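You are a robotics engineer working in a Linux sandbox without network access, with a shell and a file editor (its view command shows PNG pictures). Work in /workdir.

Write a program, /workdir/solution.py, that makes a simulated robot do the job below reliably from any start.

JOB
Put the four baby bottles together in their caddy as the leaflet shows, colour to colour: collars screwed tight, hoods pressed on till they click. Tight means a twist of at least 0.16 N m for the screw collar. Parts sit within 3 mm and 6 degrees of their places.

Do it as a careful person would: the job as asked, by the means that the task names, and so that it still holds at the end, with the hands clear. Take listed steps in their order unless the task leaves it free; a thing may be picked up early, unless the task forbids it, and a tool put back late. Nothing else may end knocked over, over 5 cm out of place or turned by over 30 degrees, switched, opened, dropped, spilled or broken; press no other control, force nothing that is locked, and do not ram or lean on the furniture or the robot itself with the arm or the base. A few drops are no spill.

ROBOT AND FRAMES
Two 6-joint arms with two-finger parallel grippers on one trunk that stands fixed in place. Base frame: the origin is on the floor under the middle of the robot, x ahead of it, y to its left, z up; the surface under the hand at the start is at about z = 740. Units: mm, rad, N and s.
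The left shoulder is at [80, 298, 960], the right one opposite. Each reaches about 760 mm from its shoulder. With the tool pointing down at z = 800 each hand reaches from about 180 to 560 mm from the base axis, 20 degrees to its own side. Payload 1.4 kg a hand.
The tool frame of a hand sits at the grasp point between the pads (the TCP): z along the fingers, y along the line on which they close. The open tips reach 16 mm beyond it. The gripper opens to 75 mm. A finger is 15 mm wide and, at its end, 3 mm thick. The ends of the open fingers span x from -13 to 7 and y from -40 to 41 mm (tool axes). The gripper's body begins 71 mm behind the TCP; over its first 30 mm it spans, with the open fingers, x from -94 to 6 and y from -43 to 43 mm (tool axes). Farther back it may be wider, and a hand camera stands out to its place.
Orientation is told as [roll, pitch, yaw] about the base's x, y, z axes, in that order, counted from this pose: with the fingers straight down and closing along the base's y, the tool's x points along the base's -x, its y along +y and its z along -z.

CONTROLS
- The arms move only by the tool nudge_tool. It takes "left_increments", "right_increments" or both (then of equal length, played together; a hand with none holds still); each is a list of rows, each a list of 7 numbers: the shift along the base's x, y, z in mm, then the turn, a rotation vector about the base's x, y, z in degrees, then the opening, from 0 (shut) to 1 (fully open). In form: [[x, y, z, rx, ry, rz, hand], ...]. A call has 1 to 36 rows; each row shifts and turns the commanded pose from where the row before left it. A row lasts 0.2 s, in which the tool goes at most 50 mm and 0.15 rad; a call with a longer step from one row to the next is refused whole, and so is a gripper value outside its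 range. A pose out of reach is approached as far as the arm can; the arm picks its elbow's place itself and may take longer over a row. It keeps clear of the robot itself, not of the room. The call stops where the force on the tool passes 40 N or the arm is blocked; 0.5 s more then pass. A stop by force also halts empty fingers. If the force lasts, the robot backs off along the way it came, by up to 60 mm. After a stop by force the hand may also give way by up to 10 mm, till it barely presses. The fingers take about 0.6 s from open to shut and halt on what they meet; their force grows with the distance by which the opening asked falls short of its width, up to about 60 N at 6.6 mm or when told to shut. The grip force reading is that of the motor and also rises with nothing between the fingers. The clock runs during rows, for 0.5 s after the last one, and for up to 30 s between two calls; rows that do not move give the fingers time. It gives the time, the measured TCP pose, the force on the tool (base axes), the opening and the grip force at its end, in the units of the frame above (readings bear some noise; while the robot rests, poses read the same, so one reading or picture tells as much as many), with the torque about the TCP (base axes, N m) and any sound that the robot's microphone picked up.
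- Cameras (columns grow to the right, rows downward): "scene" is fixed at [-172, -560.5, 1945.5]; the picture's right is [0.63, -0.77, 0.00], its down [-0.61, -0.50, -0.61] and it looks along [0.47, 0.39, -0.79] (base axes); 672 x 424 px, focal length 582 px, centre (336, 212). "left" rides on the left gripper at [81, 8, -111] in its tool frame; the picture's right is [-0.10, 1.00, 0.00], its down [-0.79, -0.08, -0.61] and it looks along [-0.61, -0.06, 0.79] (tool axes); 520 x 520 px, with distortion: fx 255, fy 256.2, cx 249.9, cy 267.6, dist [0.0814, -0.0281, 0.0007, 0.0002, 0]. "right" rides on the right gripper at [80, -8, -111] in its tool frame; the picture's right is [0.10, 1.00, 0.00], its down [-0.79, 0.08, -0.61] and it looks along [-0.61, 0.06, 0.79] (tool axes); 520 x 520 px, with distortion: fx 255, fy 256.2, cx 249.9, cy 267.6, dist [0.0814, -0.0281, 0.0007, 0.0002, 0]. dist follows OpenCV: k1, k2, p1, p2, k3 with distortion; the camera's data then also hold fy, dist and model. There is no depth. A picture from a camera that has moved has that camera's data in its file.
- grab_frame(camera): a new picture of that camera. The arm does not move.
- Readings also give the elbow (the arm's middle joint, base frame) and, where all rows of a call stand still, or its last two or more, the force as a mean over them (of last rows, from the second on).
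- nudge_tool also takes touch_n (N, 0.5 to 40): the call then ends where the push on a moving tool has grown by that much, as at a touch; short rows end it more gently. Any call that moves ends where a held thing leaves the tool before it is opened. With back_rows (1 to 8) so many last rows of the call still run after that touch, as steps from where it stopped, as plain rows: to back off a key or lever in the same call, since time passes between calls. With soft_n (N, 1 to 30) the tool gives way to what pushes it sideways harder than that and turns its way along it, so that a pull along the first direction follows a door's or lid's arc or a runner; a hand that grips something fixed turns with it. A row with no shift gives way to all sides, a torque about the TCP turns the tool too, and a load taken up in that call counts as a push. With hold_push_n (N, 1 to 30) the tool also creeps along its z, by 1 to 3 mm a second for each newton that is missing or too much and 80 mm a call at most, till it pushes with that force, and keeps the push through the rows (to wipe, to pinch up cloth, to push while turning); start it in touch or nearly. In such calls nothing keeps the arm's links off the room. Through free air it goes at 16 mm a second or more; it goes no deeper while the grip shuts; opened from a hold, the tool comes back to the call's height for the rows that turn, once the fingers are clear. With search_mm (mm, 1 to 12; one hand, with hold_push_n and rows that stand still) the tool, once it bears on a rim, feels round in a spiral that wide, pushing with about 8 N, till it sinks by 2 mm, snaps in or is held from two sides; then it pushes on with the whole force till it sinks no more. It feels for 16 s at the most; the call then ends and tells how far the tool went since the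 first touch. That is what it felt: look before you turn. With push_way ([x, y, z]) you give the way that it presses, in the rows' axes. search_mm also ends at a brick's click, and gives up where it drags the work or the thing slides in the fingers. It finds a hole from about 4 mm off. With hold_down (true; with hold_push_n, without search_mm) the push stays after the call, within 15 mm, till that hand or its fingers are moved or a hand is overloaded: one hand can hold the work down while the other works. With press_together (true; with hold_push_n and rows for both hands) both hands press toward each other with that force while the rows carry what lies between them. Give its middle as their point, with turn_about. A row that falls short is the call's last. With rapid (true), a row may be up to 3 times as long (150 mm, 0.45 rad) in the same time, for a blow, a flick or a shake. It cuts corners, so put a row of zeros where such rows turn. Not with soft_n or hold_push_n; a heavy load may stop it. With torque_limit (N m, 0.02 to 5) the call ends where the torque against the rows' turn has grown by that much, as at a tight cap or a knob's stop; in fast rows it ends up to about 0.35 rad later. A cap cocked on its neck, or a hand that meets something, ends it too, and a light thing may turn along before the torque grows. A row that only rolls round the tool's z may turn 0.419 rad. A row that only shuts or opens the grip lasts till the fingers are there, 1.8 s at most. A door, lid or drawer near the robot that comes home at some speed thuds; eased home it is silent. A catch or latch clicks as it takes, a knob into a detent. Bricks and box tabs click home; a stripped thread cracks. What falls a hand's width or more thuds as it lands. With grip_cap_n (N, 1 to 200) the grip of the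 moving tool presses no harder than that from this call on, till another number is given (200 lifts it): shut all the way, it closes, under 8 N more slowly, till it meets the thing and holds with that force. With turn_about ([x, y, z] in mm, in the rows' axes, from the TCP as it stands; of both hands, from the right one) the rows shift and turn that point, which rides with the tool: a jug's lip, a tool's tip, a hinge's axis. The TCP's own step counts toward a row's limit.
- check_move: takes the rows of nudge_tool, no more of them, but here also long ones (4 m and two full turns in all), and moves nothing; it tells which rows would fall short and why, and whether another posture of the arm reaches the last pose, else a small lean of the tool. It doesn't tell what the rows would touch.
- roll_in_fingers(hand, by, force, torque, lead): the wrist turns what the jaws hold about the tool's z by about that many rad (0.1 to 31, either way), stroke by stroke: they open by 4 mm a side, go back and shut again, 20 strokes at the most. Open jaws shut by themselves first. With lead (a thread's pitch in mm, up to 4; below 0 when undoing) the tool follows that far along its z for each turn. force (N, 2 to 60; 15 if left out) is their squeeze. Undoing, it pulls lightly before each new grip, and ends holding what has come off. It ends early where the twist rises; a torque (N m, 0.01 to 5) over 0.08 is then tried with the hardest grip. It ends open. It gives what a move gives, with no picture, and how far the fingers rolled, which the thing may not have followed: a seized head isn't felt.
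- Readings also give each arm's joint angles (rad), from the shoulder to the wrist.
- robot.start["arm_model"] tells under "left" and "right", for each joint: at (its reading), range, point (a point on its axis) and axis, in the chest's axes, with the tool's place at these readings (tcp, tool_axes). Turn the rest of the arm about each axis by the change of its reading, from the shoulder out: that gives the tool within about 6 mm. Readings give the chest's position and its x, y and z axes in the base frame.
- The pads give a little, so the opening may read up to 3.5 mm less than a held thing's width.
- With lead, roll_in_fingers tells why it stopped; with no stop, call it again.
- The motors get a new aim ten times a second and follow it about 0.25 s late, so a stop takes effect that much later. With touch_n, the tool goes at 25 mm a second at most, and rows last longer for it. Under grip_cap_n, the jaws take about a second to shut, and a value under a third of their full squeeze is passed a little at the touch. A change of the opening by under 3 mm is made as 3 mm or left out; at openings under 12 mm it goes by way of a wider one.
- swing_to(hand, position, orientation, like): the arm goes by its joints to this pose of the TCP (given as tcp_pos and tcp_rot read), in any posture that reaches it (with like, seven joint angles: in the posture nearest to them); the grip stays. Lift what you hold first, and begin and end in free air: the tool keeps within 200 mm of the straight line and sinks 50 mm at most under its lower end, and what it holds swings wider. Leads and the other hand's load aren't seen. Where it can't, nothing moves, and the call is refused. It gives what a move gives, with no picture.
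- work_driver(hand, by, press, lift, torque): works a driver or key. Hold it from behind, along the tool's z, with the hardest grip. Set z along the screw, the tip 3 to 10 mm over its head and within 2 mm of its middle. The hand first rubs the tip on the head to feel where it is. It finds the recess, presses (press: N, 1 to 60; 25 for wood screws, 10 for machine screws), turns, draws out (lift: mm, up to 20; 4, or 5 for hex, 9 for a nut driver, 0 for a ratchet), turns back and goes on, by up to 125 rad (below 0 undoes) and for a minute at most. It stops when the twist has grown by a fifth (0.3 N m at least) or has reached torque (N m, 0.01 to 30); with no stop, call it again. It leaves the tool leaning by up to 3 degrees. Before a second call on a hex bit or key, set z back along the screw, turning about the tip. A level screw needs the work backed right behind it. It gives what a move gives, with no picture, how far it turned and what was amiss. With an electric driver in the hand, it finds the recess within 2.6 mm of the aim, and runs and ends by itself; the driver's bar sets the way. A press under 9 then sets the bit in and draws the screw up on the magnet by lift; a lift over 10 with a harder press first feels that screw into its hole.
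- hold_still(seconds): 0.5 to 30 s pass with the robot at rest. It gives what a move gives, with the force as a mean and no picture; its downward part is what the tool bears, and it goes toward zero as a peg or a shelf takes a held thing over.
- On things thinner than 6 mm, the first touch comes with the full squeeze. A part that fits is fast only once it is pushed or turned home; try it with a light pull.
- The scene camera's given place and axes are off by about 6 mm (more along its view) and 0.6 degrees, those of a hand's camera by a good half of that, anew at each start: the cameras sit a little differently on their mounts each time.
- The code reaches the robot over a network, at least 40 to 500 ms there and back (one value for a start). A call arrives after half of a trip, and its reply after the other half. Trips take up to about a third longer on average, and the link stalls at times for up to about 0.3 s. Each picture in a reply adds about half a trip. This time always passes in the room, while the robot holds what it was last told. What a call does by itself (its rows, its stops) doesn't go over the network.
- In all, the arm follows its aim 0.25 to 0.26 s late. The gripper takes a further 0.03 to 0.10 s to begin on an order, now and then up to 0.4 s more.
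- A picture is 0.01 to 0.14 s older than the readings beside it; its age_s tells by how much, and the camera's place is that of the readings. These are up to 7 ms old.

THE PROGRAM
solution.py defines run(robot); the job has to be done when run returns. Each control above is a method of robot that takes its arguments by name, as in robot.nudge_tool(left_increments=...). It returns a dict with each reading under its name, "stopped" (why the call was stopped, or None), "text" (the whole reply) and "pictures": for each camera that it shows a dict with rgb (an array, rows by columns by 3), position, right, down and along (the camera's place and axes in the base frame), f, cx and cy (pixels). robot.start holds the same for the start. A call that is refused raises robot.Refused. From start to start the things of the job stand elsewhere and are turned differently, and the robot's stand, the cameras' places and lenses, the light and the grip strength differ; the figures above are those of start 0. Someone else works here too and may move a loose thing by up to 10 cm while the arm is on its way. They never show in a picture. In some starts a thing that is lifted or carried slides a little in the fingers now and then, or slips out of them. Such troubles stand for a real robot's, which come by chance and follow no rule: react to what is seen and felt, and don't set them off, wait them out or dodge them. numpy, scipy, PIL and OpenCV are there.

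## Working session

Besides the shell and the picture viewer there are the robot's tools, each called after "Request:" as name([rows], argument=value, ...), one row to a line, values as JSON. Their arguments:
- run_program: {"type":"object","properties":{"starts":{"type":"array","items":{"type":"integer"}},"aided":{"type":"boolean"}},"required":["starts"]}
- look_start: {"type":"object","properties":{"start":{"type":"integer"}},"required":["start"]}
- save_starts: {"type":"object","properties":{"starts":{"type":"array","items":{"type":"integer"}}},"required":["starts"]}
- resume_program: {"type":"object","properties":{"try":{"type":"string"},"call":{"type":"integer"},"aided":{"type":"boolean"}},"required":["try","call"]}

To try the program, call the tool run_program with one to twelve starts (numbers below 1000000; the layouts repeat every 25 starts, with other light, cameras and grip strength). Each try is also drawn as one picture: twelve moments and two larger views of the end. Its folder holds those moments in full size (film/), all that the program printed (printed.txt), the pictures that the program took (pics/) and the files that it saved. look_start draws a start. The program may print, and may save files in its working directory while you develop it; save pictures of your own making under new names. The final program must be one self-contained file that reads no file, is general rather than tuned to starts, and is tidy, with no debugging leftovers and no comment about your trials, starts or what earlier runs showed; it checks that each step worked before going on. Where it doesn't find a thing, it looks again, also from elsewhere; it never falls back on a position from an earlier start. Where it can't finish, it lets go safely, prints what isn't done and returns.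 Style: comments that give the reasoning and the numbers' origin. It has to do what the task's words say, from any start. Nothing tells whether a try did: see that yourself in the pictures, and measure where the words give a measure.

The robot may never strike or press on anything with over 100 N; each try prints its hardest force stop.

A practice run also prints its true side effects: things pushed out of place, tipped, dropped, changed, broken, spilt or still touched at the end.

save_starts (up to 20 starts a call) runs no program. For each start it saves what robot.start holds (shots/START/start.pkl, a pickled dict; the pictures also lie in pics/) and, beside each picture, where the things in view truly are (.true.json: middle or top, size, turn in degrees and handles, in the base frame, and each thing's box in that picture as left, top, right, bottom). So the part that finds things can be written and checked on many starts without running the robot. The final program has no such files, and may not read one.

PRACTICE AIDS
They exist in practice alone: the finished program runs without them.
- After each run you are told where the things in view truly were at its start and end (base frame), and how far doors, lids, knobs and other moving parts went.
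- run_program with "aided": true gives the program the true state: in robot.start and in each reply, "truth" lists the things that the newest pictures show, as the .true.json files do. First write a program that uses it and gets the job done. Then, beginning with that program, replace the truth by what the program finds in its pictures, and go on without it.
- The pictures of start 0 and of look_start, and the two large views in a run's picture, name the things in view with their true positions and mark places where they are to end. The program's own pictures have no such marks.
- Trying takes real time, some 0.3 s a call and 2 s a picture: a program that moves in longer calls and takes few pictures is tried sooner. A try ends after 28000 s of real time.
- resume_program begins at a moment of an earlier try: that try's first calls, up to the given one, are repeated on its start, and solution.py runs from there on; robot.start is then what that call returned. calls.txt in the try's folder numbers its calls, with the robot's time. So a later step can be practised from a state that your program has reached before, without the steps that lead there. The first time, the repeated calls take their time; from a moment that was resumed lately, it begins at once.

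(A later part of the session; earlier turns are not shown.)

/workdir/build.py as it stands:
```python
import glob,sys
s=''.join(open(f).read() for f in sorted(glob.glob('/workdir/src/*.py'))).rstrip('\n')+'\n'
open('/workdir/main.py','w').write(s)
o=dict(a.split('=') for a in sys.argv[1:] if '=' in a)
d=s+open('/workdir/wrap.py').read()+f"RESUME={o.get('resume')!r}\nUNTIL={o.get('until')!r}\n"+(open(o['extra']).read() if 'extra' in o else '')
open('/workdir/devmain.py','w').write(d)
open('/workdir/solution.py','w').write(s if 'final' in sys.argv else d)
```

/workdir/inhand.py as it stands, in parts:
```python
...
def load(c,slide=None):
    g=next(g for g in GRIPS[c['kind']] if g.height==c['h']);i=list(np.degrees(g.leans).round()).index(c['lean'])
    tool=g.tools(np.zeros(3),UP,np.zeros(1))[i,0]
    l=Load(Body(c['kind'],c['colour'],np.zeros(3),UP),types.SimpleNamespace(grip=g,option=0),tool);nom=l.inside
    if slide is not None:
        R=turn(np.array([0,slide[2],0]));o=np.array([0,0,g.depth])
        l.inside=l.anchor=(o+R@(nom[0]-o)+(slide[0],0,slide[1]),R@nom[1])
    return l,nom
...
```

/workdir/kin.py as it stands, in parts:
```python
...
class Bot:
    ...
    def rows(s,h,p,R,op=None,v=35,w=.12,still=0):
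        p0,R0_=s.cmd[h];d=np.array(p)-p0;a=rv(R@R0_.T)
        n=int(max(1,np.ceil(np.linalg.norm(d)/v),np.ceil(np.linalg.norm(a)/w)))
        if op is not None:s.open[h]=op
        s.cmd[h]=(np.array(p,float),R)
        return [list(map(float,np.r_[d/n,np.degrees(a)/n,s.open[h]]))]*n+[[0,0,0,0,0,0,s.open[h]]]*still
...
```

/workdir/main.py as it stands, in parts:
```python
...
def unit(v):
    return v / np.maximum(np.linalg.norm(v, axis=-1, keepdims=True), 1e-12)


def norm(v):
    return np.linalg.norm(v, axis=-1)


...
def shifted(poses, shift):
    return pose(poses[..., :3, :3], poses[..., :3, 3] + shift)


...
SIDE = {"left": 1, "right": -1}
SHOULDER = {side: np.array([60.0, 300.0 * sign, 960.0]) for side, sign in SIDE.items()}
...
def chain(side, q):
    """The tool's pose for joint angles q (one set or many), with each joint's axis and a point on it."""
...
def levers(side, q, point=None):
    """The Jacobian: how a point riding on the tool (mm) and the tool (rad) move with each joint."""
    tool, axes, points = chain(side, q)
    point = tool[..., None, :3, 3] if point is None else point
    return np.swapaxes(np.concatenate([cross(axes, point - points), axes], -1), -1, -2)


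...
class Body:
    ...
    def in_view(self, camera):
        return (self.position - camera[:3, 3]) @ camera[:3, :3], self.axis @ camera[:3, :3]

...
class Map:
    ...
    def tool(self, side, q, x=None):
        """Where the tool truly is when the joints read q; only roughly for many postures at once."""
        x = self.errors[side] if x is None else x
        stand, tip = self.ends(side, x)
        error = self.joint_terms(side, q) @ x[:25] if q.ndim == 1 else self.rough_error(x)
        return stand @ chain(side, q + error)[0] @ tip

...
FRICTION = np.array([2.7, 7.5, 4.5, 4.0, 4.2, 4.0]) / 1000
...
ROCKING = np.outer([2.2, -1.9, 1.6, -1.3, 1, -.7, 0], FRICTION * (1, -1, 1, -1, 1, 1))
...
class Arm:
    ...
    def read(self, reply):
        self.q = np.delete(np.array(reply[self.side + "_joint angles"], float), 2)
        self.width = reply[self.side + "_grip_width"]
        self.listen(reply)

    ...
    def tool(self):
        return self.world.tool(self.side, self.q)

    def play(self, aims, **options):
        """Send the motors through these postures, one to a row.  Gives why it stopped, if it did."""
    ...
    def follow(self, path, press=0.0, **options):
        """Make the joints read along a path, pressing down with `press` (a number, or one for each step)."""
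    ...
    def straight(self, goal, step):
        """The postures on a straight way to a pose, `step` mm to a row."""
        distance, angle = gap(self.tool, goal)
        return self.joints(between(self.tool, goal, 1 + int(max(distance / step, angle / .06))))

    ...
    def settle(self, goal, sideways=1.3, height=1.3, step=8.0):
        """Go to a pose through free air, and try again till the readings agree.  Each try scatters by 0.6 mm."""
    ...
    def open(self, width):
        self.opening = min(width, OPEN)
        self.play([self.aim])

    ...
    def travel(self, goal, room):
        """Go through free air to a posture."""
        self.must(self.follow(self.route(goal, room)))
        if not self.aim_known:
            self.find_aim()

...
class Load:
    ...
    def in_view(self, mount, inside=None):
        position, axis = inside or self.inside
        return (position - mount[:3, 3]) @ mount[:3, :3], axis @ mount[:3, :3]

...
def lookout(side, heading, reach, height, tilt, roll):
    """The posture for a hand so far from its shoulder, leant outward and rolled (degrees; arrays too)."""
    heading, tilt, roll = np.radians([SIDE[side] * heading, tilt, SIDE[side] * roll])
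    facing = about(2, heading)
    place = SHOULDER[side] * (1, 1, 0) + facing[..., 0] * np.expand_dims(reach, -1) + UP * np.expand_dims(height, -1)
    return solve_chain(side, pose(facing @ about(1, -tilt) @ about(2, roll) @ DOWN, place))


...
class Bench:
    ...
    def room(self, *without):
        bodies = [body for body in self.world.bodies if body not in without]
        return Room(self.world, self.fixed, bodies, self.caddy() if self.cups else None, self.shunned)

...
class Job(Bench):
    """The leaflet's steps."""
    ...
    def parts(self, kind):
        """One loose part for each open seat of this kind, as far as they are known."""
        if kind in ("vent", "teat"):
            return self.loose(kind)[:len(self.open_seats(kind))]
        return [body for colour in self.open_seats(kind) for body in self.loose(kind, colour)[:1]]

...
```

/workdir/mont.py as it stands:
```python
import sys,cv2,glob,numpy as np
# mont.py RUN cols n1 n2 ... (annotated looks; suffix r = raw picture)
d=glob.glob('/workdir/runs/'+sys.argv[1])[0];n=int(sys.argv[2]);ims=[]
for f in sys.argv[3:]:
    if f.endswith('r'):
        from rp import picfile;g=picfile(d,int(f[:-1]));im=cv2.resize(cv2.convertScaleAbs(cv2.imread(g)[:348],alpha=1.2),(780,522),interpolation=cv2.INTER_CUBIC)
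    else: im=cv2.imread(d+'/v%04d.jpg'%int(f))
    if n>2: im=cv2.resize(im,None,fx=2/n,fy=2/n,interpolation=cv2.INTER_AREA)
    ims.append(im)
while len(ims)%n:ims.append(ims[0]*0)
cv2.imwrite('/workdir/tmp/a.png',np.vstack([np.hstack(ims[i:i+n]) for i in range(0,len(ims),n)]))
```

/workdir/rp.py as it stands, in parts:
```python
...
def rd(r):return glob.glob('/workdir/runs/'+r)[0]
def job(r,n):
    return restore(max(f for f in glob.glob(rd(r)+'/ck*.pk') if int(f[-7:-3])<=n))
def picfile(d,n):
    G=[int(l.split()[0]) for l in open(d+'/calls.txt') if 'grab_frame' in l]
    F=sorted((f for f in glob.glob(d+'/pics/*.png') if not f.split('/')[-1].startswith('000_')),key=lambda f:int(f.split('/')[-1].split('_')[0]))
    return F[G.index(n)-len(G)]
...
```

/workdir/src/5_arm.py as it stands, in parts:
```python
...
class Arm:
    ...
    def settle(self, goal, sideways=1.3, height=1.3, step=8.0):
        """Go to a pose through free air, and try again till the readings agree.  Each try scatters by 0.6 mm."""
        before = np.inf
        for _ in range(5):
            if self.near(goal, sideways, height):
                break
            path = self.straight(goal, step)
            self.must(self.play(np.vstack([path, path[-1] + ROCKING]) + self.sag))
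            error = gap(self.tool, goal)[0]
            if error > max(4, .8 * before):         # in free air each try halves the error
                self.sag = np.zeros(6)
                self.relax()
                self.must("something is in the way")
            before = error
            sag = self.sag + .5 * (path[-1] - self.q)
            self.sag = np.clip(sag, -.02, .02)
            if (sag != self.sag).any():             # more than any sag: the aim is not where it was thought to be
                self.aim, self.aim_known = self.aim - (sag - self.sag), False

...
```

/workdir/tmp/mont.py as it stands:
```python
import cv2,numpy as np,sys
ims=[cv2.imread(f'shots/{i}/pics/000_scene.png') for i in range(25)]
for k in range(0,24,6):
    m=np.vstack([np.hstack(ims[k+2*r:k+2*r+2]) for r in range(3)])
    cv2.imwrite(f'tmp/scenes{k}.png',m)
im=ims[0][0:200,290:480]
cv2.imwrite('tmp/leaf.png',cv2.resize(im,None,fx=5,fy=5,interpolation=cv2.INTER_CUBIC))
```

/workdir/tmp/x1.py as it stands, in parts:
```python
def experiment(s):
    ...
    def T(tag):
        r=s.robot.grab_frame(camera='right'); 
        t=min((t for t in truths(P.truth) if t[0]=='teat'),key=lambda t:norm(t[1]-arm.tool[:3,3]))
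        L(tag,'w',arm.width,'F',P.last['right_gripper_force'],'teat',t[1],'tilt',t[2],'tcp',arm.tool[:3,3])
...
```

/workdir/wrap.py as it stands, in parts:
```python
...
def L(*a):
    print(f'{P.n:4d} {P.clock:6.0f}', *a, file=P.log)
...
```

```bash
cd /workdir && cat > tmp/t.py <<'E'
from rp import *
for r,a,b in (('044_start3',271,280),('044_start4',175,183)):
    j=job(r,a);d=rd(r)
    V=min(j.parts('vent'),key=lambda b:norm(b.position[:2]-((561,-314) if '3' in r[4:] else (508,-159))))
    print(V.position,V.axis)
    for x in map(eval,open(d+'/a.txt')):
        if a<=x[0]<=b:
            q=np.array(x[4]);T=j.world.tool(x[1],q);p,ax=V.in_view(T)
            print(x[0],x[2],'in',p,ax,'aim-q',1000*(np.array(x[3])-q).round(3),'sag',1000*np.array(x[5]).round(3),'q',q)
E
./py tmp/t.py;  ./py mont.py 044_start3 2 273 285
```

```text
[ 560.94 -314.51  759.15] [ 0.98 -0.02  0.2 ]
272 12 in [17.54  1.43  9.32] [-1.    0.   -0.09] aim-q [  1.  23. -22.  15.   2.   0.] sag [ -2.  20. -20.  11.  -1.   0.] q [0.01 1.31 0.55 1.14 1.7  0.09]
274 9 in [13.92  2.03  7.7 ] [-1.    0.   -0.09] aim-q [  3.  18. -17.  13.  -1.   1.] sag [ -1.  20. -20.  13.   0.   0.] q [0.01 1.28 0.61 1.1  1.71 0.09]
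275 8 in [15.49  0.29 11.58] [-1.    0.   -0.09] aim-q [ 2. 20. -8.  5.  2. -1.] sag [  1.  19. -19.  13.  -0.   1.] q [0.01 1.28 0.6  1.11 1.7  0.09]
276 8 in [9.19 0.33 2.56] [-0.99 -0.   -0.11] aim-q [  2.  16. -34.  18.  -2.  -1.] sag [  1.  20. -13.   9.   1.  -0.] q [0.01 1.29 0.63 1.1  1.71 0.09]
277 9 in [11.41 -1.89  6.62] [-0.99 -0.   -0.1 ] aim-q [ -2.  19. -33.  18.   0.  -2.] sag [  2.  18. -20.  13.  -1.  -1.] q [0.02 1.28 0.62 1.1  1.7  0.09]
278 8 in [16.6   0.49 11.79] [-1.    0.   -0.08] aim-q [  0.  25. -17.  18.   1.  -2.] sag [ -0.  19. -20.  16.  -0.  -1.] q [0.01 1.28 0.61 1.1  1.7  0.09]
279 1 in [14.88  0.64  8.67] [-1.   -0.   -0.09] aim-q [  0.  16. -17.  18.  -1.  -0.] sag [  0.  20. -19.  17.   0.  -2.] q [0.01 1.28 0.61 1.1  1.71 0.09]
280 1 in [12.98  0.35  5.8 ] [-1.  -0.  -0.1] aim-q [  0.  18. -28.  22.   0.  -2.] sag [  0.  20. -19.  17.   0.  -2.] q [0.01 1.28 0.62 1.1  1.71 0.09]
[ 508.06 -159.25  759.46] [0.96 0.17 0.2 ]
175 11 in [13.34  0.34 10.08] [-1.  -0.  -0.1] aim-q [  2.   7. -11.   7.   2.   2.] sag [ 0.  0.  3. -2.  3.  2.] q [0.29 1.14 0.9  1.01 1.58 0.18]
177 8 in [8.84 0.96 9.22] [-0.99 -0.   -0.11] aim-q [  0.   6. -11.   3.   3.   4.] sag [ 1.  4. -4.  2.  2.  2.] q [0.29 1.12 0.93 1.   1.58 0.18]
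178 8 in [11.08  2.21 10.33] [-0.99  0.01 -0.1 ] aim-q [ 3.  4. -3. -2.  1. -1.] sag [ 1.  5. -8.  2.  3.  3.] q [0.29 1.13 0.92 1.   1.58 0.19]
179 8 in [12.48  1.63  8.65] [-1.   0.  -0.1] aim-q [ 4. -3.  6. -0.  4.  4.] sag [ 2.  4. -5.  0.  2.  1.] q [0.29 1.13 0.92 1.   1.58 0.18]
180 8 in [8.86 0.4  7.95] [-0.99  0.   -0.11] aim-q [  3.   3. -12.   7.   5.   1.] sag [ 3.  1.  0. -0.  3.  3.] q [0.29 1.12 0.94 0.99 1.58 0.18]
181 8 in [8.45 1.67 8.34] [-0.99 -0.   -0.11] aim-q [  4.   2. -13.   4.   6.   5.] sag [ 3.  2. -6.  4.  4.  2.] q [0.29 1.13 0.93 1.   1.58 0.18]
182 1 in [10.38  0.93 10.87] [-0.99 -0.   -0.1 ] aim-q [ 2.  6. -9.  3.  4.  5.] sag [ 4.  2. -9.  4.  5.  3.] q [0.29 1.12 0.93 1.   1.58 0.18]
183 1 in [11.98  2.22 12.91] [-0.99 -0.   -0.1 ] aim-q [ 7. -2.  8. -9.  5.  3.] sag [ 4.  2. -9.  4.  5.  3.] q [0.29 1.13 0.91 1.01 1.58 0.18]
```

```bash
cd /workdir && cat > tmp/t.py <<'E'
from rp import *
# scatter between consecutive rocking calls at the same goal
for s in range(8):
    d=rd(f'044_start{s}');A=list(map(eval,open(d+'/a.txt')));rows=[]
    for a,b in zip(A,A[1:]):
        if a[1]==b[1] and b[2] in(8,9) and a[2]>=8 and not a[7] and not b[7] and np.allclose(np.array(b[8])-b[3],ROCKING[-2],atol=2e-4) and np.allclose(np.array(a[8])-a[3],ROCKING[-2],atol=2e-4):
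            q=np.array(b[4]);e=(np.array(b[3])-q)-(np.array(a[3])-a[4]);J=levers(b[1],q)[:3]
            r=norm((chain(b[1],q)[0][:3,3]-SHOULDER[b[1]])[:2])
            rows.append((r,q[2],*(J@e),*(1000*e)))
    R=np.array(rows)
    for lo,hi in((0,1),(1,1.5),(1.5,4)):
        m=(R[:,1]>lo)&(R[:,1]<=hi)
        if m.sum()>2:print(s,f'q3 {lo}-{hi}',m.sum(),'cart',np.sqrt((R[m,2:5]**2).mean(0)/2).round(1),'joint',np.sqrt((R[m,5:]**2).mean(0)/2).round(1))
E
./py tmp/t.py
```

```text
0 q3 0-1 91 cart [0.8 0.7 1.7] joint [1.3 3.2 7.5 4.9 1.6 1.6]
0 q3 1-1.5 107 cart [0.6 0.6 1.2] joint [1.2 2.6 4.3 3.4 1.4 1.6]
0 q3 1.5-4 58 cart [0.6 0.5 0.8] joint [1.4 1.9 2.5 3.3 1.7 1.7]
1 q3 0-1 23 cart [0.9 0.6 1.9] joint [1.5 2.5 5.3 4.3 1.9 1.3]
1 q3 1-1.5 98 cart [0.5 0.5 1.1] joint [1.1 2.8 5.7 6.1 3.3 2.6]
1 q3 1.5-4 34 cart [0.6 0.6 1. ] joint [1.4 1.9 2.  2.9 2.1 1.9]
2 q3 0-1 88 cart [0.9 0.7 1.7] joint [1.2 3.5 9.6 6.4 1.4 1.5]
2 q3 1-1.5 85 cart [0.6 0.6 1.2] joint [1.2 2.2 4.9 4.3 1.5 1.6]
2 q3 1.5-4 35 cart [0.5 0.4 0.7] joint [1.1 2.2 1.7 2.3 2.1 1.4]
3 q3 0-1 68 cart [0.9 0.8 2. ] joint [1.5 2.8 6.5 4.5 1.7 1.6]
3 q3 1-1.5 71 cart [0.6 0.6 1.2] joint [1.3 2.  4.1 3.7 1.7 1.4]
3 q3 1.5-4 45 cart [0.6 0.6 0.8] joint [1.3 1.4 1.8 2.6 2.  1.1]
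4 q3 0-1 18 cart [1.2 0.7 1.9] joint [ 1.3  3.3 10.   6.4  1.1  2. ]
4 q3 1-1.5 22 cart [0.8 0.7 1.9] joint [1.4 3.2 6.6 5.5 2.1 1.7]
4 q3 1.5-4 27 cart [0.8 0.8 0.9] joint [1.5 2.5 3.6 2.7 1.9 2. ]
5 q3 0-1 59 cart [0.8 0.7 1.8] joint [1.1 3.7 6.7 4.2 1.7 1.8]
5 q3 1-1.5 110 cart [0.7 0.7 1.4] joint [1.5 2.  4.6 3.6 1.7 1.4]
5 q3 1.5-4 25 cart [0.6 0.6 0.8] joint [2.  1.8 2.9 2.9 2.6 1.7]
6 q3 0-1 26 cart [0.9 0.9 2.5] joint [1.5 3.5 7.5 5.6 2.  2. ]
6 q3 1-1.5 9 cart [1.2 0.8 1.6] joint [ 1.6  5.8 12.6  8.2  1.6  1.3]
6 q3 1.5-4 11 cart [0.7 0.5 0.5] joint [1.4 2.5 3.1 3.9 1.9 1.2]
7 q3 0-1 94 cart [0.7 0.8 1.6] joint [1.5 3.1 7.6 5.3 1.6 1.8]
7 q3 1-1.5 78 cart [0.6 0.7 1.1] joint [1.5 2.1 3.7 3.3 1.4 1.8]
7 q3 1.5-4 34 cart [0.6 0.5 1.1] joint [1.1 2.1 3.1 3.4 2.  1.3]
```

```bash
cd /workdir && cat > tmp/t.py <<'E'
from rp import *
for s in (3,4):
    r=f'044_start{s}';d=rd(r);A={a[0]:a for a in map(eval,open(d+'/a.txt'))};rows=[]
    G=[int(l.split()[0]) for l in open(d+'/calls.txt') if 'grab_frame' in l]
    F=sorted((f for f in glob.glob(d+'/pics/*.json') if not f.split('/')[-1].startswith('000_') and 'true' not in f),key=lambda f:int(f.split('/')[-1].split('_')[0]))
    for n,h,q,w in map(eval,open(d+'/q.txt')):
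        p=json.load(open(F[G.index(n)-len(G)]));T=chain(h,np.array(q))[0]
        rows.append((SIDE[h],q[2],A.get(n-1,[0]*3)[2],*((np.array(p['position'])-T[:3,3])@T[:3,:3])))
    R=np.array(rows)
    for sd in (1,-1):
        X=R[R[:,0]==sd]
        for lo,hi in((0,1),(1,1.5),(1.5,4)):
            m=(X[:,1]>lo)&(X[:,1]<=hi)
            if m.sum()>2:print(s,sd,lo,m.sum(),X[m,3:].mean(0),X[m,3:].std(0))
E
./py tmp/t.py; sed -n 275,282p runs/044_start3/calls.txt | cut -c1-250; ls tmp/x*; head -40 tmp/x1.py
```

```text
3 1 0 27 [  81.01    7.94 -110.34] [0.45 0.65 0.48]
3 1 1 36 [  81.27    7.71 -110.48] [0.36 0.43 0.35]
3 1 1.5 23 [  81.26    7.86 -110.35] [0.27 0.42 0.22]
3 -1 0 68 [  80.5    -7.58 -110.57] [0.42 0.5  0.52]
3 -1 1 65 [  80.58   -7.6  -110.56] [0.35 0.53 0.33]
3 -1 1.5 54 [  80.72   -7.65 -110.67] [0.38 0.47 0.26]
4 1 0 7 [  80.88    8.59 -110.3 ] [0.61 0.2  0.36]
4 1 1 19 [  81.01    8.63 -110.12] [0.51 0.42 0.41]
4 1 1.5 27 [  80.15    8.71 -110.35] [0.61 0.25 0.35]
4 -1 0 17 [  80.21   -7.55 -110.4 ] [0.54 0.41 0.58]
4 -1 1 5 [  80.31   -7.39 -110.41] [0.21 0.29 0.23]
4 -1 1.5 19 [  80.49   -7.81 -110.46] [0.45 0.3  0.36]
275 562.6 s nudge_tool
276 565.0 s nudge_tool
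277 567.8 s nudge_tool
278 570.2 s nudge_tool
279 573.1 s nudge_tool
280 574.1 s nudge_tool
281 575.3 s nudge_tool
282 577.6 s nudge_tool
tmp/x1.py
tmp/x2.py
tmp/x3.py
def experiment(s):
    arm=s.use('right')
    def teat():
        return min(s.loose('teat'),key=lambda b:norm(b.position-(400,-240,740)))
    def T(tag):
        r=s.robot.grab_frame(camera='right'); 
        t=min((t for t in truths(P.truth) if t[0]=='teat'),key=lambda t:norm(t[1]-arm.tool[:3,3]))
        L(tag,'w',arm.width,'F',P.last['right_gripper_force'],'teat',t[1],'tilt',t[2],'tcp',arm.tool[:3,3])
    for g,force in [(0,2),(0,4),(0,6),(0,10),(0,20),(1,3),(1,8),(1,20)]:
        try:
            body=teat(); grip=GRIPS['teat'][g]
            c=Choices(s.world,s.room(body),'right',grip,body.position,UP,[20*UP]); 
            i=np.unravel_index(c.cost.argmin(),c.cost.shape)
            arm.opening=grip.opening
            s.approach(arm,body,c.tools[i],c.back[i])
            L('#### grip',g,'force',force,'lean',np.degrees(grip.leans[i[0]]))
            arm.shut(force); T('shut')
            arm.play([arm.aim]*5); T('wait')
            t0=arm.tool
            stop=arm.follow(arm.straight(shifted(t0,30*UP),6)); T('lift %s'%stop)
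            q=arm.q
            stop=arm.follow(q+np.outer([1,2,1,0,-1,0],[.05,0,0,0,0,0])); T('shake %s'%stop)
            s.look(arm)
            arm.settle(shifted(t0,5*UP)); T('low')
            for k in range(2):
                arm.open(arm.width+3.1); arm.play([arm.aim]*3); T('ease')
            arm.open(grip.opening); arm.leave(); s.world.loosen(body,body.rest_spread(5)); s.look(arm)
        except Trouble as e:
            arm.open(50); arm.leave(); s.look(arm)
    raise KeyboardInterrupt
Job.work=experiment
```

```bash
cd /workdir && cat > tmp/x4.py <<'E'
def experiment(s):
    rng=np.random.default_rng(1)
    arm=s.arms['right'];room=s.room()
    F=FRICTION*(1,-1,1,-1,1,1)
    R={'now':ROCKING,'slow':np.outer([2,2,-1.6,-1.6,1.2,1.2,-.8,-.8,0],F),'small':np.outer([1.5,-1.3,1.1,-.9,.7,0],F),
       'ramp':np.outer([1,1.8,.2,-1.5,-.1,1.2,.15,-.9,0,.5,0],F)}
    for name,view in (('far',(-10,465,880,0,0)),('lean',(10,590,900,35,0)),('mid',(10,330,900,0,0))):
        q0=lookout('right',*view);arm.travel(q0,room);T0=chain('right',q0)[0]
        arm.settle(T0,.5,.5)
        L('posture',name,q0*100)
        for m in ['now','slow','small','ramp','ff','keep']:
            E=[]
            for k in range(9):
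                goal=shifted(T0,unit(rng.normal(size=3))*3)
                if m in R:
                    path=arm.straight(goal,4);arm.play(np.vstack([path,path[-1]+R[m]])+arm.sag)
                    arm.sag=arm.sag+.3*(path[-1]-arm.q)
                else:
                    path=arm.straight(T0,4);arm.play(np.vstack([path,path[-1]+R['slow']])+arm.sag)
                    arm.sag=arm.sag+.3*(path[-1]-arm.q)
                    if m=='ff': arm.follow(arm.straight(goal,1.5))
                    else:
                        path=arm.straight(goal,1.5);d=path[-1]-arm.q
                        arm.play(path+arm.sag+FRICTION*np.tanh(d/.002)*.8)
                E.append(arm.tool[:3,3]-goal[:3,3])
            print(name,m,np.sqrt((np.array(E)**2).mean(0)),'sag',arm.sag*1000)
    raise KeyboardInterrupt
Job.work=experiment
E
python3 build.py extra=tmp/x4.py
```

```text
(no output)
```

Request:
run_program(starts=[3,4,12], aided=true)

```text
start 3: the program ran to its end; ended at 5 s after 2 calls; force stops 0; side effects: none; picture: runs/045_start3/film.png
truly, at the start (base frame, mm): bottle caddy middle [544.0, -9.0, 756.0], turned -86.0 degrees; baby bottle middle [568.0, 275.0, 790.0], turned -111.0 degrees; vent tube middle [620.0, -391.0, 753.0], turned -12.0 degrees; teat middle [325.0, 63.0, 760.0], turned -92.0 degrees; baby bottle middle [394.0, 461.0, 790.0], turned 76.0 degrees; vent tube middle [450.0, -454.0, 753.0], turned 26.0 degrees; teat middle [431.0, -231.0, 760.0], turned -131.0 degrees; baby bottle middle [514.0, 396.0, 790.0], turned -178.0 degrees; vent tube middle [530.0, -312.0, 753.0], turned 89.0 degrees; teat middle [546.0, -234.0, 760.0], turned 47.0 degrees; baby bottle middle [424.0, 24.0, 790.0], turned 8.0 degrees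; vent tube middle [637.0, -298.0, 753.0], turned 145.0 degrees; teat middle [537.0, -481.0, 760.0], turned -34.0 degrees; screw collar middle [299.0, -372.0, 749.0], turned -171.0 degrees; bottle hood middle [328.0, 358.0, 764.0], turned 51.0 degrees; screw collar middle [333.0, -189.0, 749.0], turned 95.0 degrees
truly, at the end (base frame, mm): bottle caddy middle [544.0, -9.0, 756.0], turned -86.0 degrees; baby bottle middle [568.0, 275.0, 790.0], turned -111.0 degrees; vent tube middle [620.0, -391.0, 753.0], turned -12.0 degrees; teat middle [325.0, 63.0, 760.0], turned -92.0 degrees; baby bottle middle [394.0, 461.0, 790.0], turned 76.0 degrees; vent tube middle [450.0, -454.0, 753.0], turned 26.0 degrees; teat middle [431.0, -231.0, 760.0], turned -131.0 degrees; baby bottle middle [514.0, 396.0, 790.0], turned -178.0 degrees; vent tube middle [530.0, -312.0, 753.0], turned 89.0 degrees; teat middle [546.0, -234.0, 760.0], turned 47.0 degrees; baby bottle middle [424.0, 24.0, 790.0], turned 8.0 degrees; vent tube middle [637.0, -298.0, 753.0], turned 145.0 degrees; screw collar middle [299.0, -372.0, 749.0], turned -171.0 degrees; bottle hood middle [328.0, 358.0, 764.0], turned 51.0 degrees; screw collar middle [333.0, -189.0, 749.0], turned 95.0 degrees; bottle hood middle [434.0, 267.0, 764.0], turned 149.0 degrees
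Giving up: a place is out of reach.
Not done on the teal bottle: bottle, vent, teat, collar, hood.
Not done on the pink bottle: bottle, vent, teat, collar, hood.
Not done on the yellow bottle: bottle, vent, teat, collar, hood.
Not done on the purple bottle: bottle, vent, teat, collar, hood.
END calls 2 clock 4 real 1 wait 1

start 4: the program ran to its end; ended at 5 s after 2 calls; force stops 0; side effects: none; picture: runs/045_start4/film.png
truly, at the start (base frame, mm): bottle caddy middle [532.0, 60.0, 756.0], turned -90.0 degrees; baby bottle middle [487.0, 427.0, 790.0], turned 86.0 degrees; vent tube middle [480.0, -162.0, 753.0], turned 100.0 degrees; teat middle [328.0, -24.0, 760.0], turned 144.0 degrees; baby bottle middle [377.0, 152.0, 790.0], turned -121.0 degrees; vent tube middle [633.0, -272.0, 753.0], turned 136.0 degrees; teat middle [341.0, -410.0, 760.0], turned 83.0 degrees; baby bottle middle [499.0, 324.0, 790.0], turned -130.0 degrees; vent tube middle [584.0, -428.0, 753.0], turned -146.0 degrees; teat middle [614.0, 157.0, 760.0], turned -74.0 degrees; baby bottle middle [592.0, 482.0, 790.0], turned -73.0 degrees; vent tube middle [658.0, -329.0, 753.0], turned -103.0 degrees; teat middle [403.0, -32.0, 760.0], turned 156.0 degrees; screw collar middle [304.0, -215.0, 749.0], turned 19.0 degrees; bottle hood middle [387.0, 265.0, 764.0], turned 141.0 degrees; screw collar middle [507.0, -241.0, 749.0], turned -165.0 degrees
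truly, at the end (base frame, mm): bottle caddy middle [532.0, 60.0, 756.0], turned -90.0 degrees; baby bottle middle [487.0, 427.0, 790.0], turned 86.0 degrees; vent tube middle [480.0, -162.0, 753.0], turned 100.0 degrees; teat middle [328.0, -24.0, 760.0], turned 144.0 degrees; baby bottle middle [377.0, 152.0, 790.0], turned -121.0 degrees; vent tube middle [633.0, -272.0, 753.0], turned 136.0 degrees; baby bottle middle [499.0, 324.0, 790.0], turned -130.0 degrees; vent tube middle [584.0, -428.0, 753.0], turned -146.0 degrees; teat middle [614.0, 157.0, 760.0], turned -74.0 degrees; baby bottle middle [592.0, 482.0, 790.0], turned -73.0 degrees; vent tube middle [658.0, -329.0, 753.0], turned -103.0 degrees; teat middle [403.0, -32.0, 760.0], turned 156.0 degrees; screw collar middle [304.0, -215.0, 749.0], turned 19.0 degrees; bottle hood middle [387.0, 265.0, 764.0], turned 141.0 degrees; screw collar middle [507.0, -241.0, 749.0], turned -165.0 degrees; bottle hood middle [323.0, 373.0, 764.0], turned 43.0 degrees
Giving up: a place is out of reach.
Not done on the teal bottle: bottle, vent, teat, collar, hood.
Not done on the pink bottle: bottle, vent, teat, collar, hood.
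Not done on the yellow bottle: bottle, vent, teat, collar, hood.
Not done on the purple bottle: bottle, vent, teat, collar, hood.
END calls 2 clock 5 real 2 wait 1

start 12: the program ran to its end; ended at 5 s after 2 calls; force stops 0; side effects: none; picture: runs/045_start12/film.png
truly, at the start (base frame, mm): bottle caddy middle [482.0, -90.0, 756.0], turned -90.0 degrees; baby bottle middle [360.0, -39.0, 790.0], turned -79.0 degrees; vent tube middle [544.0, -555.0, 753.0], turned -76.0 degrees; teat middle [272.0, -315.0, 760.0], turned -85.0 degrees; baby bottle middle [355.0, 74.0, 790.0], turned -128.0 degrees; vent tube middle [456.0, -559.0, 753.0], turned -66.0 degrees; teat middle [541.0, -379.0, 760.0], turned 64.0 degrees; baby bottle middle [674.0, 293.0, 790.0], turned 121.0 degrees; vent tube middle [341.0, -315.0, 753.0], turned 74.0 degrees; teat middle [398.0, -237.0, 760.0], turned 39.0 degrees; baby bottle middle [402.0, 231.0, 790.0], turned 36.0 degrees; vent tube middle [267.0, -540.0, 753.0], turned -174.0 degrees; teat middle [593.0, -269.0, 760.0], turned 96.0 degrees; screw collar middle [253.0, -389.0, 749.0], turned -17.0 degrees; bottle hood middle [292.0, 360.0, 764.0], turned -180.0 degrees; screw collar middle [261.0, -33.0, 749.0], turned 122.0 degrees
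truly, at the end (base frame, mm): bottle caddy middle [482.0, -90.0, 756.0], turned -90.0 degrees; baby bottle middle [360.0, -39.0, 790.0], turned -79.0 degrees; vent tube middle [544.0, -555.0, 753.0], turned -76.0 degrees; teat middle [272.0, -315.0, 760.0], turned -85.0 degrees; baby bottle middle [355.0, 74.0, 790.0], turned -128.0 degrees; vent tube middle [456.0, -559.0, 753.0], turned -66.0 degrees; teat middle [541.0, -379.0, 760.0], turned 64.0 degrees; baby bottle middle [674.0, 293.0, 790.0], turned 121.0 degrees; vent tube middle [341.0, -315.0, 753.0], turned 74.0 degrees; teat middle [398.0, -237.0, 760.0], turned 39.0 degrees; baby bottle middle [402.0, 231.0, 790.0], turned 36.0 degrees; vent tube middle [267.0, -540.0, 753.0], turned -174.0 degrees; teat middle [593.0, -269.0, 760.0], turned 96.0 degrees; bottle hood middle [292.0, 360.0, 764.0], turned -180.0 degrees; screw collar middle [261.0, -33.0, 749.0], turned 122.0 degrees; bottle hood middle [453.0, 353.0, 764.0], turned -81.0 degrees
Giving up: a place is out of reach.
Not done on the teal bottle: bottle, vent, teat, collar, hood.
Not done on the pink bottle: bottle, vent, teat, collar, hood.
Not done on the yellow bottle: bottle, vent, teat, collar, hood.
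Not done on the purple bottle: bottle, vent, teat, collar, hood.
END calls 2 clock 5 real 2 wait 2
```

```bash
cd /workdir && sed -i "s/(-10,465,880,0,0)/(-10,505,890,12,0)/" tmp/x4.py && cat > tmp/t.py <<'E'
from rp import *
for v in ((-10,505,890,12,0),(10,590,900,35,0),(10,330,900,0,0)):print(lookout('right',*v))
E
./py tmp/t.py; python3 build.py extra=tmp/x4.py
```

```text
[ 0.17  1.06  0.58  1.3   1.57 -0.  ]
[-0.17  0.96  0.81  0.76  1.57 -0.  ]
[-0.17  0.43  1.63  1.09  1.57  0.  ]
```

Request:
run_program(starts=[3,4], aided=true)

```text
start 3: the program ran to its end; ended at 12 s after 6 calls; force stops 0; side effects: none; picture: runs/046_start3/film.png
truly, at the start (base frame, mm): bottle caddy middle [544.0, -9.0, 756.0], turned -86.0 degrees; baby bottle middle [568.0, 275.0, 790.0], turned -111.0 degrees; vent tube middle [620.0, -391.0, 753.0], turned -12.0 degrees; teat middle [325.0, 63.0, 760.0], turned -92.0 degrees; baby bottle middle [394.0, 461.0, 790.0], turned 76.0 degrees; vent tube middle [450.0, -454.0, 753.0], turned 26.0 degrees; teat middle [431.0, -231.0, 760.0], turned -131.0 degrees; baby bottle middle [514.0, 396.0, 790.0], turned -178.0 degrees; vent tube middle [530.0, -312.0, 753.0], turned 89.0 degrees; teat middle [546.0, -234.0, 760.0], turned 47.0 degrees; baby bottle middle [424.0, 24.0, 790.0], turned 8.0 degrees; vent tube middle [637.0, -298.0, 753.0], turned 145.0 degrees; teat middle [537.0, -481.0, 760.0], turned -34.0 degrees; screw collar middle [299.0, -372.0, 749.0], turned -171.0 degrees; bottle hood middle [328.0, 358.0, 764.0], turned 51.0 degrees; screw collar middle [333.0, -189.0, 749.0], turned 95.0 degrees
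truly, at the end (base frame, mm): bottle caddy middle [544.0, -9.0, 756.0], turned -86.0 degrees; baby bottle middle [568.0, 275.0, 790.0], turned -111.0 degrees; vent tube middle [620.0, -391.0, 753.0], turned -12.0 degrees; teat middle [325.0, 63.0, 760.0], turned -92.0 degrees; baby bottle middle [394.0, 461.0, 790.0], turned 76.0 degrees; vent tube middle [450.0, -454.0, 753.0], turned 26.0 degrees; teat middle [431.0, -231.0, 760.0], turned -131.0 degrees; baby bottle middle [514.0, 396.0, 790.0], turned -178.0 degrees; vent tube middle [530.0, -312.0, 753.0], turned 89.0 degrees; teat middle [546.0, -234.0, 760.0], turned 47.0 degrees; baby bottle middle [424.0, 24.0, 790.0], turned 8.0 degrees; vent tube middle [637.0, -298.0, 753.0], turned 145.0 degrees; screw collar middle [299.0, -372.0, 749.0], turned -171.0 degrees; bottle hood middle [328.0, 358.0, 764.0], turned 51.0 degrees; screw collar middle [333.0, -189.0, 749.0], turned 95.0 degrees; bottle hood middle [434.0, 267.0, 764.0], turned 149.0 degrees
Giving up: the right arm stopped: something is in the way.
Not done on the teal bottle: bottle, vent, teat, collar, hood.
Not done on the pink bottle: bottle, vent, teat, collar, hood.
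Not done on the yellow bottle: bottle, vent, teat, collar, hood.
Not done on the purple bottle: bottle, vent, teat, collar, hood.
END calls 6 clock 12 real 4 wait 4

start 4: the program ran to its end; ended at 17 s after 7 calls; force stops 0; side effects: none; picture: runs/046_start4/film.png
truly, at the start (base frame, mm): bottle caddy middle [532.0, 60.0, 756.0], turned -90.0 degrees; baby bottle middle [487.0, 427.0, 790.0], turned 86.0 degrees; vent tube middle [480.0, -162.0, 753.0], turned 100.0 degrees; teat middle [328.0, -24.0, 760.0], turned 144.0 degrees; baby bottle middle [377.0, 152.0, 790.0], turned -121.0 degrees; vent tube middle [633.0, -272.0, 753.0], turned 136.0 degrees; teat middle [341.0, -410.0, 760.0], turned 83.0 degrees; baby bottle middle [499.0, 324.0, 790.0], turned -130.0 degrees; vent tube middle [584.0, -428.0, 753.0], turned -146.0 degrees; teat middle [614.0, 157.0, 760.0], turned -74.0 degrees; baby bottle middle [592.0, 482.0, 790.0], turned -73.0 degrees; vent tube middle [658.0, -329.0, 753.0], turned -103.0 degrees; teat middle [403.0, -32.0, 760.0], turned 156.0 degrees; screw collar middle [304.0, -215.0, 749.0], turned 19.0 degrees; bottle hood middle [387.0, 265.0, 764.0], turned 141.0 degrees; screw collar middle [507.0, -241.0, 749.0], turned -165.0 degrees
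truly, at the end (base frame, mm): bottle caddy middle [532.0, 60.0, 756.0], turned -90.0 degrees; baby bottle middle [487.0, 427.0, 790.0], turned 86.0 degrees; vent tube middle [480.0, -162.0, 753.0], turned 100.0 degrees; teat middle [328.0, -24.0, 760.0], turned 144.0 degrees; baby bottle middle [377.0, 152.0, 790.0], turned -121.0 degrees; vent tube middle [633.0, -272.0, 753.0], turned 136.0 degrees; baby bottle middle [499.0, 324.0, 790.0], turned -130.0 degrees; vent tube middle [584.0, -428.0, 753.0], turned -146.0 degrees; teat middle [614.0, 157.0, 760.0], turned -74.0 degrees; baby bottle middle [592.0, 482.0, 790.0], turned -73.0 degrees; vent tube middle [658.0, -329.0, 753.0], turned -103.0 degrees; teat middle [403.0, -32.0, 760.0], turned 156.0 degrees; screw collar middle [304.0, -215.0, 749.0], turned 19.0 degrees; bottle hood middle [387.0, 265.0, 764.0], turned 141.0 degrees; screw collar middle [507.0, -241.0, 749.0], turned -165.0 degrees; bottle hood middle [323.0, 373.0, 764.0], turned 43.0 degrees
Giving up: the right arm stopped: something is in the way.
Not done on the teal bottle: bottle, vent, teat, collar, hood.
Not done on the pink bottle: bottle, vent, teat, collar, hood.
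Not done on the yellow bottle: bottle, vent, teat, collar, hood.
Not done on the purple bottle: bottle, vent, teat, collar, hood.
END calls 7 clock 16 real 5 wait 5
```

```bash
cd /workdir && cat > tmp/t.py <<'E'
from rp import *
for r in ('046_start3','046_start4'):
    g=chain('right',lookout('right',-10,505,890,12,0))[0]
    for x in map(eval,open(rd(r)+'/a.txt')):
        q=np.array(x[4]);print(x[0],x[2],'err',chain(x[1],q)[0][:3,3]-g[:3,3],'aim-goal',chain(x[1],np.array(x[3]))[0][:3,3]-g[:3,3],'aim-q',1000*(np.array(x[3])-q).round(3),'sag',1000*np.array(x[5]).round(3))
    print(open(rd(r)+'/calls.txt').read())
E
./py tmp/t.py
```

```text
1 12 err [ 0.68  0.33 -0.13] aim-goal [-0.2  -1.54 -2.51] aim-q [-3. -3. 15. -7.  0. -4.] sag [0. 0. 0. 0. 0. 0.]
3 8 err [0.28 0.34 1.67] aim-goal [-0. -0. -0.] aim-q [-1.  2.  4. -2. -2.  2.] sag [0. 0. 0. 0. 0. 0.]
4 8 err [-0.28  0.16  1.07] aim-goal [-0.14 -0.17 -0.83] aim-q [-1.  7. -7.  3. -1.  1.] sag [-1.  1.  2. -1. -1.  1.]
5 8 err [-1.66  0.25 -3.91] aim-goal [-0.01 -0.25 -1.37] aim-q [ -1.   8. -25.  12.   1.   1.] sag [-1.  4. -2.  1. -1.  1.]
6 1 err [-1.97  0.71 -4.68] aim-goal [-1.66  0.25 -3.91] aim-q [-1.  1. -5.  3.  0.  0.] sag [0. 0. 0. 0. 0. 0.]
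1 3.1 s nudge_tool
2 4.1 s swing_to
3 6.5 s nudge_tool
4 8.9 s nudge_tool
5 11.3 s nudge_tool
6 12.2 s nudge_tool

1 15 err [3.18 2.26 0.14] aim-goal [ 0.93  2.42 -2.46] aim-q [  1. -17.  43. -21.   1.   1.] sag [0. 0. 0. 0. 0. 0.]
3 8 err [-0.86  0.45 -2.54] aim-goal [-0. -0. -0.] aim-q [-1. -2. -5.  2. -2. -5.] sag [0. 0. 0. 0. 0. 0.]
4 8 err [-1.   -0.75 -2.92] aim-goal [ 0.43 -0.23  1.27] aim-q [  1.   3. -23.  12.   1.  -0.] sag [-1. -1. -3.  1. -1. -2.]
5 8 err [-0.81  0.57  2.84] aim-goal [0.89 0.14 2.73] aim-q [ -1.  20. -37.  18.  -0.  -2.] sag [  0.   1. -13.   6.  -0.  -2.]
6 8 err [0.86 1.12 4.09] aim-goal [ 0.28 -0.33  0.01] aim-q [-2.  1. 15. -9.  1.  0.] sag [ -1.  10. -20.  12.  -0.  -2.]
7 1 err [1.13 1.17 5.57] aim-goal [0.86 1.12 4.09] aim-q [ 0.  2.  2. -1.  0.  0.] sag [0. 0. 0. 0. 0. 0.]
1 3.8 s nudge_tool
2 5.0 s swing_to
3 7.6 s nudge_tool
4 10.1 s nudge_tool
5 12.7 s nudge_tool
6 15.3 s nudge_tool
7 16.4 s nudge_tool
```

```bash
cd /workdir && sed -i 's/if error > max(4, .8 \* before):         # in free air each try halves the error/if error > max(7, .8 * before):         # in free air each try halves the error/' src/5_arm.py && sed -i "s/        arm.settle(T0,.5,.5)/        pass/" tmp/x4.py && python3 build.py extra=tmp/x4.py
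```

```text
(no output)
```

Request:
run_program(starts=[3,4], aided=true)

```text
start 3: the program ran to its end; ended at 533 s after 220 calls; force stops 0; side effects: none; picture: runs/047_start3/film.png
truly, at the start (base frame, mm): bottle caddy middle [544.0, -9.0, 756.0], turned -86.0 degrees; baby bottle middle [568.0, 275.0, 790.0], turned -111.0 degrees; vent tube middle [620.0, -391.0, 753.0], turned -12.0 degrees; teat middle [325.0, 63.0, 760.0], turned -92.0 degrees; baby bottle middle [394.0, 461.0, 790.0], turned 76.0 degrees; vent tube middle [450.0, -454.0, 753.0], turned 26.0 degrees; teat middle [431.0, -231.0, 760.0], turned -131.0 degrees; baby bottle middle [514.0, 396.0, 790.0], turned -178.0 degrees; vent tube middle [530.0, -312.0, 753.0], turned 89.0 degrees; teat middle [546.0, -234.0, 760.0], turned 47.0 degrees; baby bottle middle [424.0, 24.0, 790.0], turned 8.0 degrees; vent tube middle [637.0, -298.0, 753.0], turned 145.0 degrees; teat middle [537.0, -481.0, 760.0], turned -34.0 degrees; screw collar middle [299.0, -372.0, 749.0], turned -171.0 degrees; bottle hood middle [328.0, 358.0, 764.0], turned 51.0 degrees; screw collar middle [333.0, -189.0, 749.0], turned 95.0 degrees
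truly, at the end (base frame, mm): bottle caddy middle [544.0, -9.0, 756.0], turned -86.0 degrees; baby bottle middle [568.0, 275.0, 790.0], turned -111.0 degrees; vent tube middle [620.0, -391.0, 753.0], turned -12.0 degrees; teat middle [325.0, 63.0, 760.0], turned -92.0 degrees; baby bottle middle [394.0, 461.0, 790.0], turned 76.0 degrees; vent tube middle [450.0, -454.0, 753.0], turned 26.0 degrees; teat middle [431.0, -231.0, 760.0], turned -131.0 degrees; baby bottle middle [514.0, 396.0, 790.0], turned -178.0 degrees; vent tube middle [530.0, -312.0, 753.0], turned 89.0 degrees; teat middle [546.0, -234.0, 760.0], turned 47.0 degrees; baby bottle middle [424.0, 24.0, 790.0], turned 8.0 degrees; vent tube middle [637.0, -298.0, 753.0], turned 145.0 degrees; screw collar middle [299.0, -372.0, 749.0], turned -171.0 degrees; bottle hood middle [328.0, 358.0, 764.0], turned 51.0 degrees; screw collar middle [333.0, -189.0, 749.0], turned 95.0 degrees; bottle hood middle [434.0, 267.0, 764.0], turned 149.0 degrees
far now [0.6 0.6 2.5] sag [ 1.  -0.3 -2.7  1.  -0.6  0.6]
far slow [0.7 1.1 1.8] sag [ 1.8 -4.2  3.2 -0.9  1.4  1. ]
far small [0.8 1.1 3.1] sag [ 0.9 -2.7 -4.2  2.5  0.3  0.4]
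far ramp [0.9 0.9 2.7] sag [ 3.3 -0.8 -0.6 -0.2  0.7  2. ]
far ff [0.6 1.2 2.1] sag [ 6.8  3.  -4.5  2.7  2.3  3.2]
far keep [1.2 0.9 2.6] sag [ 7.1  1.8 -1.8 -0.7  0.8  6.8]
lean now [0.8 0.8 2.3] sag [ 7.8 -6.7  7.  -2.5  4.5  5.7]
lean slow [0.4 0.5 1.9] sag [ 7.7 -7.7 13.1 -8.6  5.2  5.2]
lean small [0.6 1.2 2.3] sag [ 9.4 -5.5  3.9 -1.7  6.   6. ]
lean ramp [0.8 0.9 2.6] sag [ 8.  -1.   0.2 -0.2  5.3  3.9]
lean ff [0.5 0.8 2.2] sag [ 6.3 -2.3  6.5 -4.2  3.   4.8]
lean keep [0.7 1.1 2.4] sag [  6.   -6.6  17.6 -10.8   4.2   5.7]
mid now [0.8 0.9 1.1] sag [ 9.1 -5.8  8.  -4.9 -2.3  7.5]
mid slow [0.5 0.7 0.8] sag [ 7.6 -7.6  9.8 -6.3 -3.5  8.1]
mid small [0.5 0.6 0.5] sag [  6.8 -10.5  11.9  -4.4  -4.6   6.3]
mid ramp [0.4 0.6 0.6] sag [  8.4 -10.9  11.7  -2.9  -2.2   8.5]
mid ff [0.8 0.4 0.8] sag [  8.5 -11.   13.1  -4.1  -1.8  10. ]
mid keep [0.5 0.6 0.7] sag [  7.3 -13.8  16.8  -6.4  -1.8   9.1]
END calls 220 clock 533 real 167 wait 166

start 4: the program ran to its end; ended at 583 s after 220 calls; force stops 0; side effects: none; picture: runs/047_start4/film.png
truly, at the start (base frame, mm): bottle caddy middle [532.0, 60.0, 756.0], turned -90.0 degrees; baby bottle middle [487.0, 427.0, 790.0], turned 86.0 degrees; vent tube middle [480.0, -162.0, 753.0], turned 100.0 degrees; teat middle [328.0, -24.0, 760.0], turned 144.0 degrees; baby bottle middle [377.0, 152.0, 790.0], turned -121.0 degrees; vent tube middle [633.0, -272.0, 753.0], turned 136.0 degrees; teat middle [341.0, -410.0, 760.0], turned 83.0 degrees; baby bottle middle [499.0, 324.0, 790.0], turned -130.0 degrees; vent tube middle [584.0, -428.0, 753.0], turned -146.0 degrees; teat middle [614.0, 157.0, 760.0], turned -74.0 degrees; baby bottle middle [592.0, 482.0, 790.0], turned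 -73.0 degrees; vent tube middle [658.0, -329.0, 753.0], turned -103.0 degrees; teat middle [403.0, -32.0, 760.0], turned 156.0 degrees; screw collar middle [304.0, -215.0, 749.0], turned 19.0 degrees; bottle hood middle [387.0, 265.0, 764.0], turned 141.0 degrees; screw collar middle [507.0, -241.0, 749.0], turned -165.0 degrees
truly, at the end (base frame, mm): bottle caddy middle [532.0, 60.0, 756.0], turned -90.0 degrees; baby bottle middle [487.0, 427.0, 790.0], turned 86.0 degrees; vent tube middle [480.0, -162.0, 753.0], turned 100.0 degrees; teat middle [328.0, -24.0, 760.0], turned 144.0 degrees; baby bottle middle [377.0, 152.0, 790.0], turned -121.0 degrees; vent tube middle [633.0, -272.0, 753.0], turned 136.0 degrees; teat middle [341.0, -410.0, 760.0], turned 83.0 degrees; baby bottle middle [499.0, 324.0, 790.0], turned -130.0 degrees; vent tube middle [584.0, -428.0, 753.0], turned -146.0 degrees; teat middle [614.0, 157.0, 760.0], turned -74.0 degrees; baby bottle middle [592.0, 482.0, 790.0], turned -73.0 degrees; vent tube middle [658.0, -329.0, 753.0], turned -103.0 degrees; teat middle [403.0, -32.0, 760.0], turned 156.0 degrees; screw collar middle [304.0, -215.0, 749.0], turned 19.0 degrees; bottle hood middle [387.0, 265.0, 764.0], turned 141.0 degrees; screw collar middle [507.0, -241.0, 749.0], turned -165.0 degrees
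far now [0.8 0.7 2.3] sag [-0.5 -3.6  8.1 -5.3  0.3  1.5]
far slow [0.8 1.2 2.4] sag [-0.3 -6.6 13.7 -9.6 -0.1  1.3]
far small [0.9 0.8 2. ] sag [ 1.2 -8.7  9.9 -5.9  0.6  1.3]
far ramp [0.6 0.5 3.4] sag [ 3.6 -2.9  9.9 -8.6  1.9  2.3]
far ff [1.1 1.6 2.1] sag [ 5.6  3.  -6.  -0.3  2.9  3.8]
far keep [1.  0.7 1.4] sag [ 5.   0.6 -3.3 -2.5  2.3  1.1]
lean now [0.6 0.9 2.5] sag [  7.5  -6.1  11.2 -10.6   4.5   0.6]
lean slow [1.2 0.4 2.4] sag [  7.1  -3.2  12.8 -13.1   4.3   1.6]
lean small [1.  1.1 1.6] sag [ 7.6 -3.4  7.8 -8.3  4.5  3.6]
lean ramp [1.1 1.1 3.2] sag [ 6.8 -1.  -3.4 -0.2  3.5 -0.3]
lean ff [0.8 0.8 2.2] sag [  4.8  -4.1  11.  -10.2   2.1   0.6]
lean keep [0.7 0.7 2. ] sag [  3.6  -5.7  17.  -12.    0.3   1.5]
mid now [0.8 0.6 0.8] sag [  4.6  -4.9  12.5 -10.3  -1.4   1.5]
mid slow [0.6 0.8 0.8] sag [  4.   -3.4  11.3 -11.1  -0.8   1.8]
mid small [0.6 0.7 0.8] sag [ 4.4 -0.6  7.4 -8.3 -2.2  2.7]
mid ramp [0.3 0.5 0.5] sag [ 6.9 -2.5  8.1 -7.4  0.2  4.6]
mid ff [0.8 0.5 0.6] sag [  6.1  -5.6  13.1 -11.3   1.5   4.6]
mid keep [0.7 0.6 0.5] sag [  7.   -7.5  18.6 -15.1   2.7   6.7]
END calls 220 clock 583 real 181 wait 180
```

```bash
cd /workdir && cat > tmp/x4.py <<'E'
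def experiment(s):
    rng=np.random.default_rng(1)
    arm=s.arms['right'];room=s.room()
    q0=lookout('right',-10,505,890,12,0);arm.travel(q0,room);T0=chain('right',q0)[0]
    def z():return round(arm.tool[2,3]-T0[2,3],1)
    for extra in (0,0,0,0,0,3,3,3,3,3,7,7,7,7,7):
        path=arm.straight(T0,4);arm.play(np.vstack([path,path[-1]+ROCKING]+[path[-1]]*extra)+arm.sag);o=[z(),round(P.last['right_tcp_pos'][2]-T0[2,3],1)]
        r=s.robot.grab_frame(camera='right');arm.read(r);o.append(z())
        for k in range(4):
            arm.read(s.robot.hold_still(seconds=.5));o.append(z())
        for k in range(3):
            arm.play([arm.aim]);o.append(z())
        print(extra,*o,(1000*(arm.aim-arm.q)).round())
    raise KeyboardInterrupt
Job.work=experiment
E
python3 build.py extra=tmp/x4.py
```

```text
(no output)
```

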